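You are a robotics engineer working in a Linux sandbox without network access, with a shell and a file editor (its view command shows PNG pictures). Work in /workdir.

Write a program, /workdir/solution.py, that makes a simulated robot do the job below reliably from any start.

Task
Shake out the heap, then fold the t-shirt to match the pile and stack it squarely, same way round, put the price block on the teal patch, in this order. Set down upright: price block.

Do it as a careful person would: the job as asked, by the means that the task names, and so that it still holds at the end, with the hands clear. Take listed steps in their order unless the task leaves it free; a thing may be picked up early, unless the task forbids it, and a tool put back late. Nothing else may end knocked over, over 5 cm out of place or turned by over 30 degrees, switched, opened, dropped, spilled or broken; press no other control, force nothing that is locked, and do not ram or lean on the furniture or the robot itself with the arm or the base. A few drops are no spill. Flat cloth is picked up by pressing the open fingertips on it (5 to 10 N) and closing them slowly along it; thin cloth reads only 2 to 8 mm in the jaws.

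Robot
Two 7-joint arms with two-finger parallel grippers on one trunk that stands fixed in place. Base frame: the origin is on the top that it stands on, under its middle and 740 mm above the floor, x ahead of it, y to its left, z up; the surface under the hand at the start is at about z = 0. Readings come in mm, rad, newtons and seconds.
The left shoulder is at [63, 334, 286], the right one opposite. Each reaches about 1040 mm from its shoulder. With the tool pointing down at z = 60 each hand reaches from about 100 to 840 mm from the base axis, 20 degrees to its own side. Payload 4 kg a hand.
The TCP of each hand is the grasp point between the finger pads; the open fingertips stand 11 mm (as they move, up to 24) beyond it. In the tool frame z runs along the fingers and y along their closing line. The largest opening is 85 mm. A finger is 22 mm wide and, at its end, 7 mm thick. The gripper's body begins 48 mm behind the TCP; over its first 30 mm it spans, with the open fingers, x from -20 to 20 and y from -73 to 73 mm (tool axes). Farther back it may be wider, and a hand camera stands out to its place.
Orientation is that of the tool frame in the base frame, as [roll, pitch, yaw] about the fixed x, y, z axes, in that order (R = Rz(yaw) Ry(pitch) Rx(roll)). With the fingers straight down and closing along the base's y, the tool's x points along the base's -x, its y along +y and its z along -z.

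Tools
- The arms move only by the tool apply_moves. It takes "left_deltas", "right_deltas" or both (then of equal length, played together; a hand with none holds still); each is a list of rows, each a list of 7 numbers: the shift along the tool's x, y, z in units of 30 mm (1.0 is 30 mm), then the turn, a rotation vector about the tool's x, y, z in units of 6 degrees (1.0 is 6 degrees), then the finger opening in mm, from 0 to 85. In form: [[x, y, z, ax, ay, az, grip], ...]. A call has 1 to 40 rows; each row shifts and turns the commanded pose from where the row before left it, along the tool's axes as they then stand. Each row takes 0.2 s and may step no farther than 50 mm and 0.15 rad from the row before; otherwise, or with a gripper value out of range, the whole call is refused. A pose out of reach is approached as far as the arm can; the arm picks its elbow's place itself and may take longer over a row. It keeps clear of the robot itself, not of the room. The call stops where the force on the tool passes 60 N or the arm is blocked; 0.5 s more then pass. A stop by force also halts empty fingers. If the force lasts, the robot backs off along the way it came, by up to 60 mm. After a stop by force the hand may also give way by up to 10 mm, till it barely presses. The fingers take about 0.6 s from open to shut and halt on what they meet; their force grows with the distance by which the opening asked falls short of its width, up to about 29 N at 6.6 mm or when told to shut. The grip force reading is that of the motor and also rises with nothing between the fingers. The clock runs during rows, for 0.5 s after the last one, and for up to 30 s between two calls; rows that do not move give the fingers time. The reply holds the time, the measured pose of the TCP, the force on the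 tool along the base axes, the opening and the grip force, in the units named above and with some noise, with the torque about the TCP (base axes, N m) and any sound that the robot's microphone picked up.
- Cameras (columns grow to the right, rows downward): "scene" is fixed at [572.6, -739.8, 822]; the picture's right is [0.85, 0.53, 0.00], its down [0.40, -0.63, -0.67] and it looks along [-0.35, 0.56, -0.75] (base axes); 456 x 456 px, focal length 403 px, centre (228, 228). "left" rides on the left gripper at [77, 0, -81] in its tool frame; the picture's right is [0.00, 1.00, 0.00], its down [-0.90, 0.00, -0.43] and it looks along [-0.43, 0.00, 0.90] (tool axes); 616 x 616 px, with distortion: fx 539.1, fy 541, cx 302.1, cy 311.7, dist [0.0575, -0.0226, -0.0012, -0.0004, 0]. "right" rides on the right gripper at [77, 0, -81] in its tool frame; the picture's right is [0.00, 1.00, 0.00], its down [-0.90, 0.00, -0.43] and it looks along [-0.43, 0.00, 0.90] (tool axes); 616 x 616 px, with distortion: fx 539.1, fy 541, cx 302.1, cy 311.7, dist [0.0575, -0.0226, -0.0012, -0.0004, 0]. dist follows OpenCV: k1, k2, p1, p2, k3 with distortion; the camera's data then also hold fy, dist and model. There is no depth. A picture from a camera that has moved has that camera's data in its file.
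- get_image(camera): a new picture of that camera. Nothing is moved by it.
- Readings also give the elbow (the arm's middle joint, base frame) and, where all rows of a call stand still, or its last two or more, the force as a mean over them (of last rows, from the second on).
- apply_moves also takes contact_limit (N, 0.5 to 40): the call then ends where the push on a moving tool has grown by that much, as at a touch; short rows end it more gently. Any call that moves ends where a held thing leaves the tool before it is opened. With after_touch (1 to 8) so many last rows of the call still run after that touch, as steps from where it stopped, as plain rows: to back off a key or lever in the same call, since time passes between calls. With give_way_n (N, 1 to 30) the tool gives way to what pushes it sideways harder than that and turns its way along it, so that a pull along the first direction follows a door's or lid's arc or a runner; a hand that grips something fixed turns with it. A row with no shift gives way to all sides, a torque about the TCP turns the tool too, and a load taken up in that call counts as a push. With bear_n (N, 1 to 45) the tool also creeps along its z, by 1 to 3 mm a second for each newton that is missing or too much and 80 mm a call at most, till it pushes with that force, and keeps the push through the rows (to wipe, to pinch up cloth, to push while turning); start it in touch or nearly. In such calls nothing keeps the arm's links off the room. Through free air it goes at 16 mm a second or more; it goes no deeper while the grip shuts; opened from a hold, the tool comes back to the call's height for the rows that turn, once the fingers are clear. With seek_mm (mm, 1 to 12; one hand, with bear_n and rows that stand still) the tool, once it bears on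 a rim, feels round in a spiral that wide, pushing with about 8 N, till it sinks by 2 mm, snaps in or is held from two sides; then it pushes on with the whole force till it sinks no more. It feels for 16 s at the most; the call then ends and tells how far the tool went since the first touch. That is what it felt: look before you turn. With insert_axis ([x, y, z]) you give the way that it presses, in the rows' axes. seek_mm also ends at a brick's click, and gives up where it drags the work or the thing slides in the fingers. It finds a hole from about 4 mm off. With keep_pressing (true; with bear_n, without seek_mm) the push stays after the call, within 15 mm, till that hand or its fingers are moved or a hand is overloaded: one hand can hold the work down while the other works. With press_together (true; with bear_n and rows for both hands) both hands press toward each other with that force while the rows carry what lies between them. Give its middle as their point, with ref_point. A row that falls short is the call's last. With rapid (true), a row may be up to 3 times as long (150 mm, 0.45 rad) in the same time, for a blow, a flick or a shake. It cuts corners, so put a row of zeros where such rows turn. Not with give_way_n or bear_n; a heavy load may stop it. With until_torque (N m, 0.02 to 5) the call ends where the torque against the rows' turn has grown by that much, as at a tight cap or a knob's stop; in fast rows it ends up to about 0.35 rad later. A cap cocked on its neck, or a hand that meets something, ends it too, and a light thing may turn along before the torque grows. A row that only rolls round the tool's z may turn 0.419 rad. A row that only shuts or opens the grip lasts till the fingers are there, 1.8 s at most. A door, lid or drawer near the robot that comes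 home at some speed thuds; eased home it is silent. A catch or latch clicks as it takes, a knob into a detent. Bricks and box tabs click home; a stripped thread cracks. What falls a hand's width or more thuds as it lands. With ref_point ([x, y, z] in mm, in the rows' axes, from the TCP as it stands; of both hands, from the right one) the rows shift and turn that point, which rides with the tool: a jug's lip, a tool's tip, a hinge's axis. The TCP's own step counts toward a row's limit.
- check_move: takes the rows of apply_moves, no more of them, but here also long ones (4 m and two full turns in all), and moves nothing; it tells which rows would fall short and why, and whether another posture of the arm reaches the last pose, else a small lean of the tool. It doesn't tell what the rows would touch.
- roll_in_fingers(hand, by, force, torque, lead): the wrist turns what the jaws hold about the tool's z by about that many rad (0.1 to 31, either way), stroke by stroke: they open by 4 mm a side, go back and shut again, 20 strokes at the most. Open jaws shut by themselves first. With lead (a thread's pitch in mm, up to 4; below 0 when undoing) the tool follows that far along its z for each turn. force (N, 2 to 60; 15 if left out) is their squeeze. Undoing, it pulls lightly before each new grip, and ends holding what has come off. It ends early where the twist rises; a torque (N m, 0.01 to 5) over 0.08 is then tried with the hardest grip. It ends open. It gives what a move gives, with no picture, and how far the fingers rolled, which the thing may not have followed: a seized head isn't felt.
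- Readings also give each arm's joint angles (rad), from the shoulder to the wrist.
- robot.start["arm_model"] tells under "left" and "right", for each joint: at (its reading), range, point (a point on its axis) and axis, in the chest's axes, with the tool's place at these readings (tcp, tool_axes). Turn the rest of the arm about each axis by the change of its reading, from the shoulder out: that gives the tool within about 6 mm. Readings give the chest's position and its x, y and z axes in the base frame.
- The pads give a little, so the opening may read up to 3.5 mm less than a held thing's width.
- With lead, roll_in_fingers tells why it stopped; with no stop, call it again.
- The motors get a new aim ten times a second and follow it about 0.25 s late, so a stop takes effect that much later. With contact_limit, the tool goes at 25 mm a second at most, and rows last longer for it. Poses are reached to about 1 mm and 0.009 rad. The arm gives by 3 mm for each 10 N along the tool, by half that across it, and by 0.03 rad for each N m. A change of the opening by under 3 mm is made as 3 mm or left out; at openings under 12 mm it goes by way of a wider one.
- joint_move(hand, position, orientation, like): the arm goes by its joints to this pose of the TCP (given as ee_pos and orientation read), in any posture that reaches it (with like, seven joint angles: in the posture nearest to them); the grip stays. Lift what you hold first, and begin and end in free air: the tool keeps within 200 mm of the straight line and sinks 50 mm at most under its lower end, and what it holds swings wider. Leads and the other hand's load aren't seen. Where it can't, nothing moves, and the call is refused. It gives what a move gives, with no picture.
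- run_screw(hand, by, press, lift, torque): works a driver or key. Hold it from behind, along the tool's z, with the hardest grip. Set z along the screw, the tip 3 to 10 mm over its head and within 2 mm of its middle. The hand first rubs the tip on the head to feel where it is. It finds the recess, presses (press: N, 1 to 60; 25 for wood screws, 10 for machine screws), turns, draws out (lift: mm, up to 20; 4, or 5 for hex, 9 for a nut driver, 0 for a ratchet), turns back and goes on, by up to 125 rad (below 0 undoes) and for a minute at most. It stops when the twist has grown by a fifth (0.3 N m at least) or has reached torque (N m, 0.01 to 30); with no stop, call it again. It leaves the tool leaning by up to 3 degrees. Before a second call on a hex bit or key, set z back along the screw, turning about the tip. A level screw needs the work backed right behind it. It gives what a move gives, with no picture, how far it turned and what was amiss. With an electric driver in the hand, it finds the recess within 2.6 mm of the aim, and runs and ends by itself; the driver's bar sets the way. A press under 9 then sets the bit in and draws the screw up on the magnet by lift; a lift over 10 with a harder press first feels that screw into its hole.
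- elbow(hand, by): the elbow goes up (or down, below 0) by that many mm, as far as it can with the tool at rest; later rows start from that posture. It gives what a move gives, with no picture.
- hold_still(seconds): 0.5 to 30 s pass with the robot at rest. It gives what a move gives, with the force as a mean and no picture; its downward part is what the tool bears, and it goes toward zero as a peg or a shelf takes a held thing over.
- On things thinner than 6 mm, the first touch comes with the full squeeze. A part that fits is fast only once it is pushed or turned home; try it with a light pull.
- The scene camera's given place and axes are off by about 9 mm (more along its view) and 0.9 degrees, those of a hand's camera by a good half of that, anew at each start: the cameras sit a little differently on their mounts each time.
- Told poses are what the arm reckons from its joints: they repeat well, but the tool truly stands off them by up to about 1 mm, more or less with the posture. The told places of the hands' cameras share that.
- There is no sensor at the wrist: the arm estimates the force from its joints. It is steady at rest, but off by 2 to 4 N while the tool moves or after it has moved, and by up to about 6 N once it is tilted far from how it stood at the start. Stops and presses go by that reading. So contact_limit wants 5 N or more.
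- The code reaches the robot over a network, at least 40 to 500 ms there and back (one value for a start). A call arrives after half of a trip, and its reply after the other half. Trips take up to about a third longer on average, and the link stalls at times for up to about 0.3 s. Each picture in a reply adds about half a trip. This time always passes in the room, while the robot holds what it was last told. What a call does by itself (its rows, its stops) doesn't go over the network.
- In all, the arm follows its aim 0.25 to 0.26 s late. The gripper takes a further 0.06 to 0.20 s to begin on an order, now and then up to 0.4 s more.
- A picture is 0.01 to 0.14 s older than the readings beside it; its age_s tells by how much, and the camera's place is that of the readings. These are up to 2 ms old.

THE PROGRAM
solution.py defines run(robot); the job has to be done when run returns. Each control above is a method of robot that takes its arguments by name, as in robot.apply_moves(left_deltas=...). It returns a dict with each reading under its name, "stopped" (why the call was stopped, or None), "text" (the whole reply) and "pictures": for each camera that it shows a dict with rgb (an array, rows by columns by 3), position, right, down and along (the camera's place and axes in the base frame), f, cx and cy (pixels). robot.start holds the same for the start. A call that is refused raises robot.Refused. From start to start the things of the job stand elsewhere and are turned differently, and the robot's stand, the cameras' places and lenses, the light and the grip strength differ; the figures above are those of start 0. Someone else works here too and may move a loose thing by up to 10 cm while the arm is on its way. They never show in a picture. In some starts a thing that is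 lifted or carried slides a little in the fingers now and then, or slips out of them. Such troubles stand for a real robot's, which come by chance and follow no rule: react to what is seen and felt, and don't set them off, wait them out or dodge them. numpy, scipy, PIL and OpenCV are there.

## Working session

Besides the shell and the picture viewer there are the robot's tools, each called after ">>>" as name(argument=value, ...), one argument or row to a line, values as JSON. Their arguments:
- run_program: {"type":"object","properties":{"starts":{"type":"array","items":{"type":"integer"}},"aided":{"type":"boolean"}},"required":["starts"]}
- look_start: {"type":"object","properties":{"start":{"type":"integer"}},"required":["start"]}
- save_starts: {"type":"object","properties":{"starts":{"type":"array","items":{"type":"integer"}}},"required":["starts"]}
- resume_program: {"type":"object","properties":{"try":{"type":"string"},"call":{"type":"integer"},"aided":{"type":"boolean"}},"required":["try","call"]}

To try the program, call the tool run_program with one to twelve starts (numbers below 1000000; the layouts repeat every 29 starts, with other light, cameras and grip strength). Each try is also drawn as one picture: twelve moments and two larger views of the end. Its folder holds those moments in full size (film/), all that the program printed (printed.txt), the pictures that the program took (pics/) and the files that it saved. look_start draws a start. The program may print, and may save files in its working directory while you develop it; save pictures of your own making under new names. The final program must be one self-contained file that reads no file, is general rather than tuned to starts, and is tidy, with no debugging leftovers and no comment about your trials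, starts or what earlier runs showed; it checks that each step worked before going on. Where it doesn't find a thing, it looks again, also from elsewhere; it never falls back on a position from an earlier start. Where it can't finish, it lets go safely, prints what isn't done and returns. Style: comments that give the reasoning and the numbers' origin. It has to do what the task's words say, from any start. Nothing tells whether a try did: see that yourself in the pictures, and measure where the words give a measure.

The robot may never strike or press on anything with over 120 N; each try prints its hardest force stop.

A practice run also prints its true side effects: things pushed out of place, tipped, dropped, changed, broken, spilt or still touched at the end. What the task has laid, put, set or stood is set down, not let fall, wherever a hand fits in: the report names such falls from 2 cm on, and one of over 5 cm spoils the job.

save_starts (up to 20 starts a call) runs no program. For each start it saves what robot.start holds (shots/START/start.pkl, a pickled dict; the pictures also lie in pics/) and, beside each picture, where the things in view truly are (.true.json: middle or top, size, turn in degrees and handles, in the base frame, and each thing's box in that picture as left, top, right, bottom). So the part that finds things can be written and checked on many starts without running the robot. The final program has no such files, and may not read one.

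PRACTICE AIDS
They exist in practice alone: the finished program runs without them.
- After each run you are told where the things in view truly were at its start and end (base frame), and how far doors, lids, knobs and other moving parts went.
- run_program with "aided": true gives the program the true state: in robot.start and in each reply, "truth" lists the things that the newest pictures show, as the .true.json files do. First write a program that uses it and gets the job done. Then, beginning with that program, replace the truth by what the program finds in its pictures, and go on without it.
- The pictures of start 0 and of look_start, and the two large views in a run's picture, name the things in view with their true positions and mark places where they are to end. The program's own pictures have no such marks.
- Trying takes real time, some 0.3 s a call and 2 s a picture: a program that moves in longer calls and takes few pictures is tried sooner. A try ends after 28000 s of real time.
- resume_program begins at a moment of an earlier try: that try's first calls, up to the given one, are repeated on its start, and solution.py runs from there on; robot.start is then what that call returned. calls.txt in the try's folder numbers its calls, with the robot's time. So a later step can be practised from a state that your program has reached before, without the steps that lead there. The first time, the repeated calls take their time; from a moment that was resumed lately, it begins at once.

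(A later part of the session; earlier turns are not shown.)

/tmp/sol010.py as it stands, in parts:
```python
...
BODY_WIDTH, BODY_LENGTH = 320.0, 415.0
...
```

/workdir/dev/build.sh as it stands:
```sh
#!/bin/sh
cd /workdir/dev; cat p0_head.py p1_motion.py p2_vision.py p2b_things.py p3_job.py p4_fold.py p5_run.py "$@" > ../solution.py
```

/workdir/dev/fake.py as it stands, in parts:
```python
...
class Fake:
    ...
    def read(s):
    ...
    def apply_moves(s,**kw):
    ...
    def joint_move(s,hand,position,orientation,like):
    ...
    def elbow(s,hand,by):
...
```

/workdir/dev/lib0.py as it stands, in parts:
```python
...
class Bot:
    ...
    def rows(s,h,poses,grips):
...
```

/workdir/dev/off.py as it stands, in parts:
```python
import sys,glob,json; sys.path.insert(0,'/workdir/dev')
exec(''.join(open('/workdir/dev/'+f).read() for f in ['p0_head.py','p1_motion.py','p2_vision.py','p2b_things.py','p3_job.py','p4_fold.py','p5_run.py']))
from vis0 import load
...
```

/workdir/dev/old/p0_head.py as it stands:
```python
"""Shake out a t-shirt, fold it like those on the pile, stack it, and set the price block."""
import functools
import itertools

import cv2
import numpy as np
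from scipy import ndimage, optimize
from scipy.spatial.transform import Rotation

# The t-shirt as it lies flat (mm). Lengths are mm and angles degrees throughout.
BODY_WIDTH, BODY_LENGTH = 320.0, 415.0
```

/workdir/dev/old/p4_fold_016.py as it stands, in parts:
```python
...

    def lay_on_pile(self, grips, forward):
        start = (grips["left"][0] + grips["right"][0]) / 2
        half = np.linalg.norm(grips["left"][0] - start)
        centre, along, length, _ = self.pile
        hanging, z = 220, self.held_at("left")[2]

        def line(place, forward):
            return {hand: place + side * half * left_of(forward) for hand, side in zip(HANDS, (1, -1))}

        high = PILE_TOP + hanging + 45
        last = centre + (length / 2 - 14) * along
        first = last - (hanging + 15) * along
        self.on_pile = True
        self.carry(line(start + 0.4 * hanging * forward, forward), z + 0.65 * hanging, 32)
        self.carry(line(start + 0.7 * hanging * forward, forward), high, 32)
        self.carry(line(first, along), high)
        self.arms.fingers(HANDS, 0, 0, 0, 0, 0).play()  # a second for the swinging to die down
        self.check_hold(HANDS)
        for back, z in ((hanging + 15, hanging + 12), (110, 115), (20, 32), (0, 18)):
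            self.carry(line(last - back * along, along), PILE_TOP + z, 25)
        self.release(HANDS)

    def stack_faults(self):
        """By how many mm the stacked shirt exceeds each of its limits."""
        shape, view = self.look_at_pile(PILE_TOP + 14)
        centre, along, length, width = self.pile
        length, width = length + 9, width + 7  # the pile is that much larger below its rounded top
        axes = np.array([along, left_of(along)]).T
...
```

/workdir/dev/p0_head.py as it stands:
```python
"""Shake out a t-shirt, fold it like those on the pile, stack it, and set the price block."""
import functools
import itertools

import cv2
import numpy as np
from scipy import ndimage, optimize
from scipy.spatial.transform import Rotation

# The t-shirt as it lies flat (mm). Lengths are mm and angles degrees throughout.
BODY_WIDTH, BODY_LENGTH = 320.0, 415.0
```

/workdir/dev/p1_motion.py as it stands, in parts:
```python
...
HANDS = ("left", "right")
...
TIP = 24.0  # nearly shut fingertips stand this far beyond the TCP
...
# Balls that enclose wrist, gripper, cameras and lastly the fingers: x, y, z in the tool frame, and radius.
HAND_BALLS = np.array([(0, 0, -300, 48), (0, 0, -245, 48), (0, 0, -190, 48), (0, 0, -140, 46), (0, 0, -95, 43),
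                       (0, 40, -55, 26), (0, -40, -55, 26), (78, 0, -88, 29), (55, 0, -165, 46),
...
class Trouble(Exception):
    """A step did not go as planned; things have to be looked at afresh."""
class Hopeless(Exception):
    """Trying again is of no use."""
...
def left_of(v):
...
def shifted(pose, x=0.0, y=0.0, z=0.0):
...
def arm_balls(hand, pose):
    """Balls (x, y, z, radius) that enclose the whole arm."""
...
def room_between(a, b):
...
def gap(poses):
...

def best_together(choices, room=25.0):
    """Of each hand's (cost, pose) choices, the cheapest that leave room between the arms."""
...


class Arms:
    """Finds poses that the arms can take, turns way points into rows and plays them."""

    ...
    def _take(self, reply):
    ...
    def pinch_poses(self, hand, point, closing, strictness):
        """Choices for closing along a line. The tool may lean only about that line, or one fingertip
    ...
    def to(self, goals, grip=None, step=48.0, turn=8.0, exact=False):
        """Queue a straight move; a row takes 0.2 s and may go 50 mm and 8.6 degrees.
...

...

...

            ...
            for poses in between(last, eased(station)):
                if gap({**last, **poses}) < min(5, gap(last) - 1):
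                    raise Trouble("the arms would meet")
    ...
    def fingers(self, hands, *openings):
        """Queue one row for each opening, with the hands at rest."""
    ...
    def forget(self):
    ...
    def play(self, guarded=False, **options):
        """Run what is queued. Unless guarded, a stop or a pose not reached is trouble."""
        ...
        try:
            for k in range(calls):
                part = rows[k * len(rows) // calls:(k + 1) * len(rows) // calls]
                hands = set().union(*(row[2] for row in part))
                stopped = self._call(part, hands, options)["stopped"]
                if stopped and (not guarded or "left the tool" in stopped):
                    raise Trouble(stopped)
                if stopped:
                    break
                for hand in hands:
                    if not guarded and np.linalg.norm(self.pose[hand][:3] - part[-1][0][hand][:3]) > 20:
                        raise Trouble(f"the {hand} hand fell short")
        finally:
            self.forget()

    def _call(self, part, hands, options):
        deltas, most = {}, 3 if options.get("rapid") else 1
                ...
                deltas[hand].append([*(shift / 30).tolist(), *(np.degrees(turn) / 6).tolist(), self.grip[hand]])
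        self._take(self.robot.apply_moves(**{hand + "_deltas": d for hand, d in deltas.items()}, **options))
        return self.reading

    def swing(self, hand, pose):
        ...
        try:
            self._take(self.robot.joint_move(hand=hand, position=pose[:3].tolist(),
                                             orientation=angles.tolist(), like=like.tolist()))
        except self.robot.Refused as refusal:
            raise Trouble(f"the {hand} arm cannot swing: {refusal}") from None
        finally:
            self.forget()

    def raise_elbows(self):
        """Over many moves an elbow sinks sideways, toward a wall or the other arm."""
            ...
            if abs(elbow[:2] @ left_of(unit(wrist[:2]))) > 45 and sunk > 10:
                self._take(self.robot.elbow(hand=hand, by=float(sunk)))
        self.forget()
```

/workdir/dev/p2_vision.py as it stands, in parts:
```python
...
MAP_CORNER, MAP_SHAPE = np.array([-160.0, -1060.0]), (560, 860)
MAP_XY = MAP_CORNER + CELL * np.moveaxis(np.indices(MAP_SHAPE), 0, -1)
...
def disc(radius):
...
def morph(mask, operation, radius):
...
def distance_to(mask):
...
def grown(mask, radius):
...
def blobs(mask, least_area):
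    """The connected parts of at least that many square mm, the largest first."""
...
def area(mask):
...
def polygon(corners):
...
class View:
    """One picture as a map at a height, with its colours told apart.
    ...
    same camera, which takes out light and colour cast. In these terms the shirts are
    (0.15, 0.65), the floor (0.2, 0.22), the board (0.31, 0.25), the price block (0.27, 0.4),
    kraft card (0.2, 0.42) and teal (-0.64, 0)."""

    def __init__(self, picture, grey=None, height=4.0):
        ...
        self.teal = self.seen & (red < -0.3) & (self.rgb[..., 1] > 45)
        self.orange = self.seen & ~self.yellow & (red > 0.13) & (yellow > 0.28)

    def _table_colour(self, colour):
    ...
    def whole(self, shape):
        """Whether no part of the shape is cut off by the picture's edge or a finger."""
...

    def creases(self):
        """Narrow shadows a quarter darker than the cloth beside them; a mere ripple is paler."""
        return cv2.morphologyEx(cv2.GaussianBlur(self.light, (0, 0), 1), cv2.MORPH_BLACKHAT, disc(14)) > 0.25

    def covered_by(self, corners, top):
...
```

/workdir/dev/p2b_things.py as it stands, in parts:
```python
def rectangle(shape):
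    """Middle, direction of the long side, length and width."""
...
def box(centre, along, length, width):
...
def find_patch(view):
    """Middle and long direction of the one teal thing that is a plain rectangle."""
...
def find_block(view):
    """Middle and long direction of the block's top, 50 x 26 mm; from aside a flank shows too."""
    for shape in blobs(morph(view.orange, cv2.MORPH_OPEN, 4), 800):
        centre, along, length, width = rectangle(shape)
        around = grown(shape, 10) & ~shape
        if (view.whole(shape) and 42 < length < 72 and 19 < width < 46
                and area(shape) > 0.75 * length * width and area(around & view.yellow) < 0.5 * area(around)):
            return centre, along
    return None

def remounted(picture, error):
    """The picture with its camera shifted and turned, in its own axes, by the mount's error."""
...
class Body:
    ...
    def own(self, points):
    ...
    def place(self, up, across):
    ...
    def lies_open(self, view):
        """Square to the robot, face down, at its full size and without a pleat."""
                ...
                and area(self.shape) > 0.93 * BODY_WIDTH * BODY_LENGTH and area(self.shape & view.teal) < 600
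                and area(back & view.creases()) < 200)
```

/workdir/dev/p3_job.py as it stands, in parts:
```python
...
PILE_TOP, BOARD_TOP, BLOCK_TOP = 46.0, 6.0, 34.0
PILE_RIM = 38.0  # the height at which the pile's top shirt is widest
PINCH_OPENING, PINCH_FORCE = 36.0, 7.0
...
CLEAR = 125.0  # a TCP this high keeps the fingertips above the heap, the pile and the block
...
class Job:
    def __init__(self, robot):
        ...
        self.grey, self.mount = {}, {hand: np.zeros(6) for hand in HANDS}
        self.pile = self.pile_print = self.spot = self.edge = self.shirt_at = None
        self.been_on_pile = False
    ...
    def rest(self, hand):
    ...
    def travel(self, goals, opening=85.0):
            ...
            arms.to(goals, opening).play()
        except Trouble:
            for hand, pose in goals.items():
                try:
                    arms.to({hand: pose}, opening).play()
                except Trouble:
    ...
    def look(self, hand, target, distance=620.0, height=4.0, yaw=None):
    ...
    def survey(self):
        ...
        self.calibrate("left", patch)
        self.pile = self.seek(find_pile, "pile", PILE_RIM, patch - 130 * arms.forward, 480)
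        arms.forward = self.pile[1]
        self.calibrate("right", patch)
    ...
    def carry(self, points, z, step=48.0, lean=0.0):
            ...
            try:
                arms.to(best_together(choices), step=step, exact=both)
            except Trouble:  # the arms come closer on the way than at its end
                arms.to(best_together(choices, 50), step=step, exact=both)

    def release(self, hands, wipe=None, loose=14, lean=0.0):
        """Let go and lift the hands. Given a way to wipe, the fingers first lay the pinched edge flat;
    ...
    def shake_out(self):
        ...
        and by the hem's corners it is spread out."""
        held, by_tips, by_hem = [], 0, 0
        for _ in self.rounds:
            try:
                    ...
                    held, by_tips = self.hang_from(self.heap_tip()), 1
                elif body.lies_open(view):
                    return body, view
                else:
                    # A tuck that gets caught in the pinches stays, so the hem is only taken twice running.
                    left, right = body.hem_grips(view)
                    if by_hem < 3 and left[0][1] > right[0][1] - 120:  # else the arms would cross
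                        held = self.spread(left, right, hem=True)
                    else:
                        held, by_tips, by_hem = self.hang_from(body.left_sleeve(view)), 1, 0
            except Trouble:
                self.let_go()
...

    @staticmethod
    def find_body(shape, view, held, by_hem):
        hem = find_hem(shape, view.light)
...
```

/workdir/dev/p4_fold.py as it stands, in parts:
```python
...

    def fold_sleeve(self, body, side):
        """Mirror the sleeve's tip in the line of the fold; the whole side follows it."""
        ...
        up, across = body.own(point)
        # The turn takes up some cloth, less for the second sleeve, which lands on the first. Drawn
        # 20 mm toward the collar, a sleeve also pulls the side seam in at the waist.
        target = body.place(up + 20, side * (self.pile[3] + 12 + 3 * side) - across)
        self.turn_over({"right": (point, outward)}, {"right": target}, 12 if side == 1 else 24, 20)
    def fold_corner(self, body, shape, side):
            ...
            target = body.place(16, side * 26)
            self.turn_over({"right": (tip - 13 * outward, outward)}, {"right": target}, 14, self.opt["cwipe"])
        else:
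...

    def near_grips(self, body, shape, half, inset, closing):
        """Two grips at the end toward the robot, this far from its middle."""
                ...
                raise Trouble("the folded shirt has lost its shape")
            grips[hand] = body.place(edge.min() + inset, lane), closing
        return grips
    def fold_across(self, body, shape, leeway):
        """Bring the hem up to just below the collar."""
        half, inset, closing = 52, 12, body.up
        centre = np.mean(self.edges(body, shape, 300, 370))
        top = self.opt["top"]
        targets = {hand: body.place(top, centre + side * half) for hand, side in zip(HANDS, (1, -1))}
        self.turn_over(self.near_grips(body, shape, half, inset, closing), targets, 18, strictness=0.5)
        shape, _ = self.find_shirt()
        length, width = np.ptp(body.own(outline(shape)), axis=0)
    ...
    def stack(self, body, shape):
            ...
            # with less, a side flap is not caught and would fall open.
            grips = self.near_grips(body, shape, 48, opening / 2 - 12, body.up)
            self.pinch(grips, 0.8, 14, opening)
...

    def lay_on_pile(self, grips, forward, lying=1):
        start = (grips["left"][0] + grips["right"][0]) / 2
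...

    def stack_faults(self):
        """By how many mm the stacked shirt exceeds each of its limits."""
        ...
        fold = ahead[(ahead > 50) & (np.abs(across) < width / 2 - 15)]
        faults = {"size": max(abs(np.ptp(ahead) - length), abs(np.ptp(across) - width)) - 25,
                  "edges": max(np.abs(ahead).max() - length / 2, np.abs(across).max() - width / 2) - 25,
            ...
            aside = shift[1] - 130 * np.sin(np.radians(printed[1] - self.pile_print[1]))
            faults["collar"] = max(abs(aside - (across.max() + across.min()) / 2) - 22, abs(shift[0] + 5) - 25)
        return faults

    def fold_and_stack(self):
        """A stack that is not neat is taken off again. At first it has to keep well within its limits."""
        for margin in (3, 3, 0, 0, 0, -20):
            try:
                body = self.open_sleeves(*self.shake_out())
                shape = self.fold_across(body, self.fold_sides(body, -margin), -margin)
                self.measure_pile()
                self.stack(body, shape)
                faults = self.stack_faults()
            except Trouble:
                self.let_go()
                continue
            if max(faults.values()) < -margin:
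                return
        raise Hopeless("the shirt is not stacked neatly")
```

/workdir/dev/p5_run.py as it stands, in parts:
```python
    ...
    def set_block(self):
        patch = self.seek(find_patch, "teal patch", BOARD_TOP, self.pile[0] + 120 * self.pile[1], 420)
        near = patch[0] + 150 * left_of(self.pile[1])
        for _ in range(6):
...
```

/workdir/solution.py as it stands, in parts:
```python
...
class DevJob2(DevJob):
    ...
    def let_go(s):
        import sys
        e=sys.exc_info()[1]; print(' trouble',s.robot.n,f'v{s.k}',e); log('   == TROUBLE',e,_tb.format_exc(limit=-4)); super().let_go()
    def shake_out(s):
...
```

```bash
cd /workdir/dev; for f in p1_motion p2_vision p2b_things p3_job p4_fold p5_run; do cp $f.py old/${f}_017.py; done
python3 - <<'E'
def sub(f,a,b):
    s=open(f).read(); assert s.count(a)==1,(f,a,s.count(a)); open(f,'w').write(s.replace(a,b))
f='p1_motion.py'
sub(f,'[(0, 0, -300, 48), (0, 0, -245, 48)','[(0, 0, -308, 68), (0, 0, -245, 48)')
sub(f,'< min(5, gap(last) - 1)','< min(10, gap(last) - 1)')
sub(f,'''        self._take(self.robot.apply_moves(**{hand + "_deltas": d for hand, d in deltas.items()}, **options))
        return self.reading
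''','''        return self._order("apply_moves", **{hand + "_deltas": d for hand, d in deltas.items()}, **options)

    def _order(self, control, **arguments):
        try:
            self._take(getattr(self.robot, control)(**arguments))
        except self.robot.Refused as refusal:
            raise Trouble(f"{control} was refused: {refusal}") from None
        finally:
            self.forget()
        return self.reading
''')
sub(f,'''        try:
            self._take(self.robot.joint_move(hand=hand, position=pose[:3].tolist(),
                                             orientation=angles.tolist(), like=like.tolist()))
        except self.robot.Refused as refusal:
            raise Trouble(f"the {hand} arm cannot swing: {refusal}") from None
        finally:
            self.forget()
''','''        self._order("joint_move", hand=hand, position=pose[:3].tolist(), orientation=angles.tolist(), like=like.tolist())
''')
sub(f,'''                self._take(self.robot.elbow(hand=hand, by=float(sunk)))
        self.forget()
''','''                self._order("elbow", hand=hand, by=float(sunk))
''')
sub(f,'''        try:
            for k in range(calls):
                part = rows[k * len(rows) // calls:(k + 1) * len(rows) // calls]
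                hands = set().union(*(row[2] for row in part))
                stopped = self._call(part, hands, options)["stopped"]
                if stopped and (not guarded or "left the tool" in stopped):
                    raise Trouble(stopped)
                if stopped:
                    break
                for hand in hands:
                    if not guarded and np.linalg.norm(self.pose[hand][:3] - part[-1][0][hand][:3]) > 20:
                        raise Trouble(f"the {hand} hand fell short")
        finally:
            self.forget()
''','''        for k in range(calls):
            part = rows[k * len(rows) // calls:(k + 1) * len(rows) // calls]
            hands = set().union(*(row[2] for row in part))
            stopped = self._call(part, hands, options)["stopped"]
            if stopped and (not guarded or "left the tool" in stopped):
                raise Trouble(stopped)
            if stopped:
                break
            for hand in hands:
                if not guarded and np.linalg.norm(self.pose[hand][:3] - part[-1][0][hand][:3]) > 20:
                    raise Trouble(f"the {hand} hand fell short")
''')
f='p2_vision.py'
sub(f,'''        self.orange = self.seen & ~self.yellow & (red > 0.13) & (yellow > 0.28)
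''','''        self.wood, self.yellowness = self.seen & ~self.yellow & (red > 0.13), yellow
''')
sub(f,'''the board (0.31, 0.25), the price block (0.27, 0.4),
    kraft card (0.2, 0.42) and teal (-0.64, 0)."""''','''the board (0.31, 0.25), the price block (0.25, 0.35)
    and teal (-0.64, 0)."""''')
sub(f,'''    def creases(self):
        """Narrow shadows a quarter darker than the cloth beside them; a mere ripple is paler."""
        return cv2.morphologyEx(cv2.GaussianBlur(self.light, (0, 0), 1), cv2.MORPH_BLACKHAT, disc(14)) > 0.25
''','''    def shadows(self, radius):
        """By what share lines narrower than twice this radius are darker than what lies beside them."""
        return cv2.morphologyEx(cv2.GaussianBlur(self.light, (0, 0), 0.3 + radius / 20), cv2.MORPH_BLACKHAT, disc(radius))
''')
f='p2b_things.py'
sub(f,'''    for shape in blobs(morph(view.orange, cv2.MORPH_OPEN, 4), 800):
        centre, along, length, width = rectangle(shape)
        around = grown(shape, 10) & ~shape
        if (view.whole(shape) and 42 < length < 72 and 19 < width < 46
                and area(shape) > 0.75 * length * width and area(around & view.yellow) < 0.5 * area(around)):
            return centre, along
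''','''    # Glare may pale the top to the board's hue, but that is less than half as bright.
    bright = view.light > np.percentile(view.light[view.seen], 70) - 0.45
    for tinted in (bright & (view.yellowness > 0.22), view.yellowness > 0.28):
        for shape in blobs(morph(view.wood & tinted, cv2.MORPH_OPEN, 4), 800):
            centre, along, length, width = rectangle(shape)
            if not (42 < length < 72 and 19 < width < 46 and area(shape) > 0.75 * length * width):
                continue
            around = grown(shape, 10) & ~shape  # neither a floor board nor the brown part of a print
            if view.whole(shape) and area(around & (view.yellow | view.wood & bright)) < 0.4 * area(around):
                return centre, along
''')
sub(f,'''                and area(back & view.creases()) < 200)''','''                and area(back & (view.shadows(14) > 0.25)) < 200)  # a mere ripple's shadow is paler

    def sleeve_flopped(self, view, side):
        """Whether a sleeve lies doubled back on top. It then reaches out some 210 mm instead of 250, and
        shows its cuff's shadows. One that is tucked under is plain, and comes free as it is folded."""
        up, across = np.moveaxis(self.own(MAP_XY), -1, 0)
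        reach = (side * across[self.shape]).max()
        end = self.shape & (up > 240) & (side * across > reach - 52) & (distance_to(~self.shape) > 17)
        return reach < 190 or (reach < 222 and end.any() and np.percentile(view.shadows(8)[end], 75) > 0.045)''')
f='p3_job.py'
sub(f,'self.pile = self.pile_print = self.spot','self.patch = self.pile = self.pile_print = self.spot')
sub(f,'''        self.pile = self.seek(find_pile, "pile", PILE_RIM, patch - 130 * arms.forward, 480)
''','''        self.patch = self.seek(find_patch, "teal patch", BOARD_TOP, patch, 420)
        self.pile = self.seek(find_pile, "pile", PILE_RIM, patch - 130 * arms.forward, 480)
''')
sub(f,'''        held, by_tips, by_hem = [], 0, 0
        for _ in self.rounds:''','''        held, by_tips, by_hem, raked = [], 0, 0, 0
        for _ in self.rounds:''')
sub(f,'''                elif body.lies_open(view):
                    return body, view
                else:
''','''                elif body.lies_open(view):
                    flopped = [side for side in (1, -1) if body.sleeve_flopped(view, side)]
                    if not flopped or raked == 2:
                        return body
                    by_hem, raked = 1, raked + 1
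                    for side in flopped:
                        self.rake_sleeve(body, side)
                else:
                    raked = 0
''')
s=open(f).read()
s=s.rstrip('\n')+'''

    def rake_sleeve(self, body, side):
        """Rake a sleeve that has flopped onto the back outward, just above the flat cloth (4 mm thick)."""
        arms, z = self.arms, 7.5
        start = np.array([*body.place(295, side * 105), z])
        pose = best_together({"right": arms.pinch_poses("right", start, body.up, 0.8)})["right"]
        self.travel({"left": self.rest("left"), "right": shifted(pose, z=CLEAR - TIP)}, PINCH_OPENING)
        arms.to({"right": shifted(pose, z=40)}).to({"right": pose}, step=20)
        for across, z in ((205, z), (250, z + 8), (260, 100)):
            self.carry({"right": body.place(295, side * across)}, z, 25)
        arms.play()
'''
open(f,'w').write(s)
f='p4_fold.py'
s=open(f).read(); a=s.index('    @staticmethod\n    def flopped'); b=s.index('    def fold_sleeve'); open(f,'w').write(s[:a]+s[b:])
sub(f,'''        # The turn takes up some cloth, less for the second sleeve, which lands on the first. Drawn
        # 20 mm toward the collar, a sleeve also pulls the side seam in at the waist.
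        target = body.place(up + 20, side * (self.pile[3] + 12 + 3 * side) - across)''','''        # The turn itself takes up about 8 mm of cloth. Drawn 20 mm toward the collar, a sleeve also
        # pulls the side seam in at the waist. The second sleeve lands on the first.
        target = body.place(up + 20, side * (self.pile[3] + 8) - across)''')
sub(f,'target}, 14, self.opt["cwipe"])','target}, 14, 12)')
sub(f,'''        half, inset, closing = 52, 12, body.up
        centre = np.mean(self.edges(body, shape, 300, 370))
        top = self.opt["top"]
        targets = {hand: body.place(top, centre + side * half) for hand, side in zip(HANDS, (1, -1))}
        self.turn_over(self.near_grips(body, shape, half, inset, closing), targets, 18, strictness=0.5)
''','''        half, centre = 52, np.mean(self.edges(body, shape, 300, 370))
        targets = {hand: body.place(BODY_LENGTH - 8, centre + side * half) for hand, side in zip(HANDS, (1, -1))}
        self.turn_over(self.near_grips(body, shape, half, 12), targets, 18, strictness=0.5)
''')
sub(f,'def near_grips(self, body, shape, half, inset, closing):','def near_grips(self, body, shape, half, inset):')
sub(f,'body.place(edge.min() + inset, lane), closing','body.place(edge.min() + inset, lane), body.up')
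sub(f,'48, opening / 2 - 12, body.up)','48, opening / 2 - 12)')
s=open(f).read(); a=s.index('    def lay_on_pile'); b=s.index('    def stack_faults')
s=s[:a]+'''    def lay_on_pile(self, grips, forward):
        """Lift the packet till it hangs, set its collar on the pile's near end and lay the rest down
        along a 45 degree slope, which neither drags nor bunches it."""
        start = (grips["left"][0] + grips["right"][0]) / 2
        half = np.linalg.norm(grips["left"][0] - start)
        centre, along, length, _ = self.pile
        hanging, z = 220, self.held_at("left")[2]

        def line(place, forward):
            return {hand: place + side * half * left_of(forward) for hand, side in zip(HANDS, (1, -1))}

        # The fold stands out 20 mm beyond the fingertips; the side folded first opens a little as it hangs.
        last, high = centre + (length / 2 - 20) * along - 5 * left_of(along), PILE_TOP + hanging + 45
        self.been_on_pile = True
        self.carry(line(start + 0.4 * hanging * forward, forward), z + 0.65 * hanging, 32)
        self.carry(line(start + 0.7 * hanging * forward, forward), high, 32)
        self.carry(line(last - (hanging + 10) * along, along), high)
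        self.arms.fingers(HANDS, 0, 0, 0, 0, 0).play()  # a second for the swinging to die down
        self.check_hold(HANDS)
        # The fingers lean back along the cloth, so that they leave the fold flat as they draw off it.
        for back, z, lean in ((hanging + 10, hanging + 12, 0), (110, 115, 21), (20, 32, 42), (0, 18, 42)):
            self.carry(line(last - back * along, along), PILE_TOP + z, 25, -lean * along)
            if back == 110:
                self.arms.play()  # the last bit starts from where the hands truly are
        self.release(HANDS, 35 * along, 24, -42 * along)

'''+s[b:]
a=s.index('    def fold_and_stack')
s=s[:a]+'''    def fold_and_stack(self):
        """Tells whether the stack is neat; as long as attempts are left, one that isn't is taken off again.
        At first it has to keep 3 mm within its limits, which is how well the camera measures."""
        faults = None
        for margin in (3, 3, 0, 0, 0, -20):
            try:
                faults, body = None, self.shake_out()
                shape = self.fold_across(body, self.fold_sides(body, -margin), -margin)
                self.measure_pile()
                self.stack(body, shape)
                faults = self.stack_faults()
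            except Trouble as trouble:
                print(f"Folding went wrong: {trouble}.")
                self.let_go()
                continue
            print("Stacked; mm to spare:", ", ".join(f"{name} {-over:.0f}" for name, over in faults.items()))
            if max(faults.values()) < -margin:
                break
        if faults is None:
            raise Hopeless("no attempt ended on the pile")
        return max(faults.values()) < 0
'''
open(f,'w').write(s)
sub(f,'''        faults = {"size"''','''        if min(len(edge) for edge in (*sides, fold)) == 0:
            raise Trouble("the shirt does not cover the pile")
        faults = {"size"''')
sub(f,'abs(shift[0] + 5) - 25)','abs(shift[0] + 12) - 30)')
f='p5_run.py'
sub(f,'''        patch = self.seek(find_patch, "teal patch", BOARD_TOP, self.pile[0] + 120 * self.pile[1], 420)
''','''        # The stack may now hide part of the patch, which was measured whole before.
        patch = find_patch(self.look("left", self.patch[0], 420, BOARD_TOP)) or self.patch
''')
sub(f,'''            except Trouble:
                self.arms.fingers(["left"], 72, 72, 72).play()
''','''            except Trouble:
                self.arms.forget()
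                self.arms.fingers(["left"], 72, 72, 72).play()
''')
s=open(f).read().rstrip('\n')+'''

    def withdraw(self):
        self.let_go()
        self.try_to(self.travel, {hand: self.rest(hand) for hand in HANDS})


def run(robot):
    job = Job(robot)
    undone = {"shirt": "the shirt is not folded and stacked", "block": "the price block is not on the teal patch"}
    try:
        try:
            job.survey()
        except Trouble:  # once more, from the postures that the arms have now
            job.survey()
        if job.fold_and_stack():
            del undone["shirt"]
        else:
            undone["shirt"] = "the shirt lies on the pile, but not neatly"
        job.set_block()
        del undone["block"]
    except (Trouble, Hopeless) as reason:
        print(f"Giving up: {reason}.")
    finally:
        job.withdraw()
    print("Not done: " + "; ".join(undone.values()) + "." if undone else "The job is done.")
'''
open(f,'w').write(s)
E
sed -i 's/; job.opt=dict.*$//' t3.py; cd ..; (ALL=1 python3 dev/t3.py 0 1 2 3 4 5 6 7 8 9 10 11 12 13 14 > tmp/t3a.txt 2>&1 &) ; ALL=1 python3 dev/t3.py 15 16 17 18 19 20 21 22 23 24 25 26 27 28 > tmp/t3b.txt 2>&1; sleep 20; cat tmp/t3a.txt tmp/t3b.txt | cut -c1-260
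```

```text
0 gap 24@stack back 4@hem leans [[262, -42, -6], [94, -36, 6]] cpu 15 []
1 gap 22@across back -39@look leans [[259, -42, 0], [91, -36, 12]] cpu 13 []
2 gap 24@stack back 4@off leans [[90, -36, -6], [90, -36, 36]] cpu 11 []
3 gap 26@stack back 4@hem leans [[264, -42, -6], [96, -36, 6]] cpu 11 []
4 gap 16@across back 7@stack leans [[255, -36, -6], [87, -42, 6]] cpu 13 []
5 gap 14@stack back -8@look leans [[265, -42, -6], [97, -36, 6]] cpu 15 []
6 gap 16@across back 6@stack leans [[258, -36, -6], [90, -42, 6]] cpu 15 []
7 gap 17@stack back 6@hem leans [[255, -42, 0], [87, -36, 12]] cpu 15 []
8 gap 25@across back 4@across leans [[262, -42, -6], [94, -36, 6]] cpu 15 []
9 gap 22@across back -38@look leans [[260, -42, 0], [92, -36, 12]] cpu 13 ['hem:postl7']
10 gap 9@stack back -20@off leans [[290, -24, -36], [143, -18, -18]] cpu 19 []
11 gap 16@stack back 5@hem leans [[260, -42, 0], [92, -36, 12]] cpu 13 []
12 gap 25@stack back 6@off leans [[85, -36, -6], [85, -36, 36]] cpu 14 []
13 gap 21@across back -5@look leans [[262, -42, -6], [94, -36, 6]] cpu 15 ['hem:postl5', 'hem:postl2', 'hem:postl3', 'hem:postl4', 'hem:postl6']
14 gap 21@across back -26@look leans [[259, -36, -6], [91, -42, 6]] cpu 15 []
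15 gap 16@stack back 5@hem leans [[258, -36, -6], [90, -42, 6]] cpu 15 []
16 gap 25@across back 4@across leans [[261, -42, 0], [93, -36, 12]] cpu 13 []
17 gap 16@stack back 5@hem leans [[260, -42, 0], [92, -36, 12]] cpu 10 []
18 gap 10@stack back -35@hem leans [[262, -42, -6], [94, -36, 6]] cpu 13 []
19 gap 16@stack back 4@off leans [[261, -42, -6], [93, -36, 6]] cpu 14 []
20 gap 18@across back -4@hem leans None cpu 15 ['hem:postl8', 'hem:postl2', 'hem:postl1', 'hem:postl5', 'hem:postl9', 'stack:TROUBLE the arms would meet']
21 gap 25@look back -35@look leans None cpu 16 ['hem:postl9', 'hem:postl3', 'hem:postl-2', 'hem:postl-8', 'hem:postl-6', 'hem:postl-4', 'hem:postl-3', 'hem:postl0', 'across:postl3', 'across:postl2', 'across:postl6', 'across:postl8', 'stack:TROUBLE the arms wou
22 gap 15@stack back 4@off leans [[263, -42, -6], [95, -36, 6]] cpu 15 []
23 gap 17@across back 6@off leans [[261, -36, -12], [93, -42, 0]] cpu 16 []
24 gap 10@off back 5@across leans [[257, -42, 0], [89, -30, 12]] cpu 13 []
25 gap 23@stack back 5@off leans [[263, -42, -6], [95, -36, 6]] cpu 15 []
26 gap 22@stack back 6@off leans [[90, -36, -12], [90, -42, 30]] cpu 15 []
27 gap 20@stack back 2@hem leans [[256, -36, -6], [88, -42, 6]] cpu 16 ['hem:postl10', 'hem:postl4', 'hem:postl6', 'hem:postl9']
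28 gap 16@stack back 5@hem leans [[256, -42, 0], [88, -36, 12]] cpu 13 []
```

```bash
cd /workdir/dev; python3 - <<'E'
def sub(f,a,b):
    s=open(f).read(); assert s.count(a)==1,(f,a,s.count(a)); open(f,'w').write(s.replace(a,b))
f='p1_motion.py'
s=open(f).read(); a=s.index('def best_together'); b=s.index('class Arms')
s=s[:a]+'''def best_together(choices, start=None):
    """Of each hand's (cost, pose) choices, the cheapest that leave 25 mm between the arms,
    and 15 mm on the straight way there if the poses to start from are given."""
    choices = {hand: sorted(found, key=lambda choice: choice[0])[:150] for hand, found in choices.items()}
    if len(choices) == 1:
        return {hand: found[0][1] for hand, found in choices.items()}
    rooms = {0: 25}  # by the share of the way that is still to go
    if start is not None:
        rooms.update(dict.fromkeys((0.5, 0.25, 0.75), min(15, gap(start))))

    @functools.cache
    def balls(hand, i, to_go):
        pose = choices[hand][i][1]
        return arm_balls(hand, pose + to_go * (start[hand] - pose) if to_go else pose)

    left, right = choices["left"], choices["right"]
    costs = np.add.outer([cost for cost, _ in left], [cost for cost, _ in right])
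    for i, j in zip(*np.unravel_index(np.argsort(costs, axis=None), costs.shape)):
        if all(room_between(balls("left", i, to_go), balls("right", j, to_go)) > room for to_go, room in rooms.items()):
            return {"left": left[i][1], "right": right[j][1]}
    raise Trouble("the hands cannot come that close together")


'''+s[b:]
open(f,'w').write(s)
sub(f,'< min(10, gap(last) - 1)','< min(8, gap(last) - 2)')
sub('p3_job.py','''            try:
                arms.to(best_together(choices), step=step, exact=both)
            except Trouble:  # the arms come closer on the way than at its end
                arms.to(best_together(choices, 50), step=step, exact=both)
''','''            arms.to(best_together(choices, arms.end), step=step, exact=both)
''')
E
cd ..; (ALL=1 python3 dev/t3.py 0 1 2 3 4 5 6 7 8 9 10 11 12 13 14 > tmp/t3a.txt 2>&1 &) ; ALL=1 python3 dev/t3.py 15 16 17 18 19 20 21 22 23 24 25 26 27 28 > tmp/t3b.txt 2>&1; sleep 25; cat tmp/t3a.txt tmp/t3b.txt | sed "s/'[a-z]*:postl-\?[0-9]*',\? \?//g" | cut -c1-200
```

```text
0 gap 24@stack back 4@hem leans [[262, -42, -6], [94, -36, 6]] cpu 14 []
1 gap 22@across back -39@look leans [[259, -42, 0], [91, -36, 12]] cpu 13 []
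2 gap 24@stack back 4@off leans [[90, -36, -6], [90, -36, 36]] cpu 14 []
3 gap 26@stack back 4@hem leans [[264, -42, -6], [96, -36, 6]] cpu 14 []
4 gap 16@across back 8@stack leans [[255, -36, -6], [87, -42, 6]] cpu 11 []
5 gap 19@stack back -8@look leans [[265, -42, -6], [97, -36, 6]] cpu 10 []
6 gap 16@across back 5@stack leans [[258, -42, 0], [90, -36, 12]] cpu 12 []
7 gap 17@stack back 6@hem leans [[255, -42, 0], [87, -36, 12]] cpu 14 []
8 gap 25@across back 4@across leans [[262, -42, -6], [94, -36, 6]] cpu 14 []
9 gap 22@across back -38@look leans [[260, -42, 0], [92, -36, 12]] cpu 13 []
10 gap 9@stack back -20@off leans [[290, -24, -36], [143, -18, -18]] cpu 16 []
11 gap 16@stack back 5@hem leans [[260, -42, 0], [92, -36, 12]] cpu 13 []
12 gap 25@stack back 6@off leans [[85, -36, -6], [85, -36, 36]] cpu 13 []
13 gap 21@across back -5@look leans [[262, -42, -6], [94, -36, 6]] cpu 12 []
14 gap 21@across back -26@look leans [[259, -36, -6], [91, -42, 6]] cpu 15 []
15 gap 24@stack back 5@hem leans [[258, -42, 0], [90, -36, 12]] cpu 13 []
16 gap 25@across back 4@across leans [[261, -42, 0], [93, -36, 12]] cpu 13 []
17 gap 16@stack back 5@hem leans [[260, -42, 0], [92, -36, 12]] cpu 12 []
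18 gap 10@stack back -35@hem leans [[262, -42, -6], [94, -36, 6]] cpu 15 []
19 gap 16@stack back 4@off leans [[261, -42, -6], [93, -36, 6]] cpu 12 []
20 gap 18@across back -4@hem leans [[259, -42, 0], [91, -36, 12]] cpu 10 []
21 gap 21@stack back -35@look leans [[258, -42, 0], [90, -36, 12]] cpu 11 []
22 gap 15@stack back 4@off leans [[263, -42, -6], [95, -36, 6]] cpu 12 []
23 gap 17@across back 6@hem leans [[261, -42, 0], [93, -36, 12]] cpu 14 []
24 gap 10@off back 5@across leans [[257, -42, 0], [89, -30, 12]] cpu 14 []
25 gap 23@stack back 5@off leans [[263, -42, -6], [95, -36, 6]] cpu 13 []
26 gap 22@stack back 6@off leans [[90, -36, -12], [90, -42, 30]] cpu 16 []
27 gap 15@stack back 2@hem leans [[256, -36, -6], [88, -42, 6]] cpu 15 []
28 gap 16@stack back 5@hem leans [[256, -42, 0], [88, -36, 12]] cpu 10 []
```

```bash
cd /workdir; cat > tmp/a.py <<'E'
exec(open('/workdir/dev/off.py').read())
import pickle,re,os
I=lambda v:[int(round(float(x))) for x in v]
tot=miss=0
for s in [8,0,3,4,5,7,10,14,24,1,2,21]:
    d=f'runs/017_start{s}'; st=pickle.load(open(d+'/state.pkl','rb'))
    T=json.load(open(f'/workdir/shots/{s}/pics/000_scene.true.json'))['things']; B=np.array([t for t in T if 'block' in t['name']][0]['centre'][:2]); A=np.array([t for t in T if 'teal' in t['name']][0]['top'][:2])
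    out=[]
    for f in sorted(glob.glob(d+'/pics/*left.png'))[1:]:
        pic=load(f); v=View(remounted(pic,st['mount']['left']),st['grey']['left'],BLOCK_TOP); b=find_block(v)
        vis=[n for n,p in (('B',B),('A',A)) if v.whole(polygon(box(p,np.array([1.,0]),70,70)))]
        if b is None: out.append('-'+''.join(vis))
        else:
            e=min(np.linalg.norm(b[0]-B),np.linalg.norm(b[0]-A)); out.append(f'{e:.0f}' if e<30 else f'!{I(b[0])}')
    print(s,' '.join(out))
E
python3 tmp/a.py; cat > tmp/b.py <<'E'
exec(open('/workdir/dev/off.py').read())
import pickle,re
def get(d,k):
    t=pickle.load(open(f'{d}/v{k:02d}.pkl','rb')); v=View(t[0],t[1]); sh=np.unpackbits(t[2])[:MAP_SHAPE[0]*MAP_SHAPE[1]].reshape(MAP_SHAPE)>0; return v,sh
for d in sorted(glob.glob('runs/017_start*')):
    for k in [int(m) for m in re.findall(r'open v(\d+)',open(d+'/printed.txt').read())]:
        o=[]
        for kk in (k,k+1):
            v,sh=get(d,kk); b=Job.find_body(sh,v,[],0)
            o.append(None if b is None else (bool(b.lies_open(v)),[bool(b.sleeve_flopped(v,s)) for s in (1,-1)]))
        print(d[14:],k,o)
E
python3 tmp/b.py
```

```text
8 3 4 7 3 -A -A -A -A -A 6 6 6 6 6 6 6 5 6 4 1 1 4 - 4 - - - -
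0 3 6 5 1 -A -A 1 -A -A 3 3 3 3 3 - - - - 1 1 1 2 2 1
3 3 4 6 3 -A -A -A -A -A 5 5 5 5 5 5 5 5 5 4 1 1 2 3
4 2 3 4 2 -A -A -A -A -A - 3 3 2 3 3 - - - -A 1 0 4 2
5 6 4 8 1 -A -A 2 4 -A 2 1 1 1 2
7 4 4 -A 2 -A -A -A -A -A - 3 4 4 3 - 3 3 3 4 3 2 0 1
10 7 -A 10 6 5 -A 6 -A -A 11 9 10 9 4 1 4 2 2
14 3 5 4 4 -A -A -A -A -A - 7 7 7 7 3 7 4 1 4 4
24 6 4 5 2 -A -A 1 4 -A 0 0 0 0 1 0 1 0 0 2 0 1 5 5
1 2 5 -A 4 -A -A -A -A -A - - - - - - - - - 7 2 5 1 - - -
2 1 3 3 2 -A -A -A -A -A - 4 3 4 4 - 4 4 4 1 - 1 - - - -
21 4 4 6 3 -A -A 2 3 6 6 6 6 6 6 6 5 5 5 4 3 4 2 - -A -
0 6 [(True, [False, True]), None]
0 16 [(True, [False, False]), None]
1 6 [(True, [False, True]), (True, [False, False])]
1 14 [(True, [True, False]), None]
10 5 [(True, [False, True]), (False, [False, False])]
10 8 [(True, [False, False]), (True, [False, False])]
14 5 [(True, [True, True]), (True, [False, False])]
14 18 [(True, [True, True]), (True, [False, False])]
2 6 [(True, [True, True]), (True, [False, False])]
2 24 [(True, [True, True]), (True, [False, False])]
21 6 [(True, [False, True]), (True, [False, False])]
21 17 [(True, [True, True]), (True, [False, False])]
24 6 [(True, [True, True]), (True, [False, False])]
24 15 [(True, [False, True]), (True, [False, False])]
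3 6 [(True, [True, False]), (True, [False, False])]
3 14 [(True, [False, False]), None]
4 6 [(True, [True, True]), (True, [False, False])]
4 19 [(True, [True, True]), (True, [False, False])]
5 11 [(True, [False, True]), (False, [False, True])]
5 15 [(True, [False, False]), (False, [False, False])]
7 6 [(True, [True, True]), (True, [False, False])]
7 14 [(True, [True, True]), (True, [False, False])]
8 6 [(True, [False, True]), (True, [False, False])]
8 22 [(True, [True, True]), (True, [False, False])]
```

```bash
cd /workdir; cat > dev/e13.py <<'E'
_Job=Job
class DevJob2(DevJob):
    limit=3700; n=0
    def shake(s,hands): _Job.shake(s,hands)
    def let_go(s):
        import sys
        e=sys.exc_info()[1]
        if e: print(' trouble',s.robot.n,f'v{s.k}',e); log('   == TROUBLE',e,_tb.format_exc(limit=-4))
        super().let_go()
    def survey(s):
        super().survey(); _pk.dump(s.state(),open('state.pkl','wb'))
        log('   == pile',I(s.pile[0]),round(bearing(s.pile[1]),1),I(s.pile[2:]),'spot',I(s.spot),'edge',s.edge)
    def shake_out(s):
        b=super().shake_out(); print('open',f'v{s.k}',int(_time.time()-_T0),I([b.width,b.length])); return b
    def fold_across(s,body,shape,leeway):
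        log(' strip',f'v{s.k}',[I(s.edges(body,shape,u,u+40)) for u in (20,110,200,330)])
        return super().fold_across(body,shape,leeway)
    def look_at_pile(s,height):
        s.seen=super().look_at_pile(height); return s.seen
    def stack_faults(s):
        f=super().stack_faults(); shape,v=s.seen
        cv2.imwrite('top1.png',crop(v,s.pile[0],170,scale=2.5)); _pk.dump((v.picture,v.grey,s.pile,s.pile_print,s.robot.truth),open('top1.pkl','wb'))
        print(' top',I(f.values()),'z',[t['top_z'] for t in s.robot.truth if 'neck' in t]); s.scene('top1')
        return {'dev':-100}
Job=DevJob2; _run=run
def run(robot):
    try: _run(Proxy(robot))
    except (Exception,Late) as e: print('ended',repr(e)); log(_tb.format_exc())
E
sh dev/build.sh tail_log.py tail_dev.py e13.py; python3 -c "import ast;ast.parse(open('solution.py').read())"; python3 -m pyflakes solution.py 2>/dev/null | head; grep -n "self.opt\|creases\|\.orange\|open_sleeves\|brush_out" solution.py
```

```text
(no output)
```

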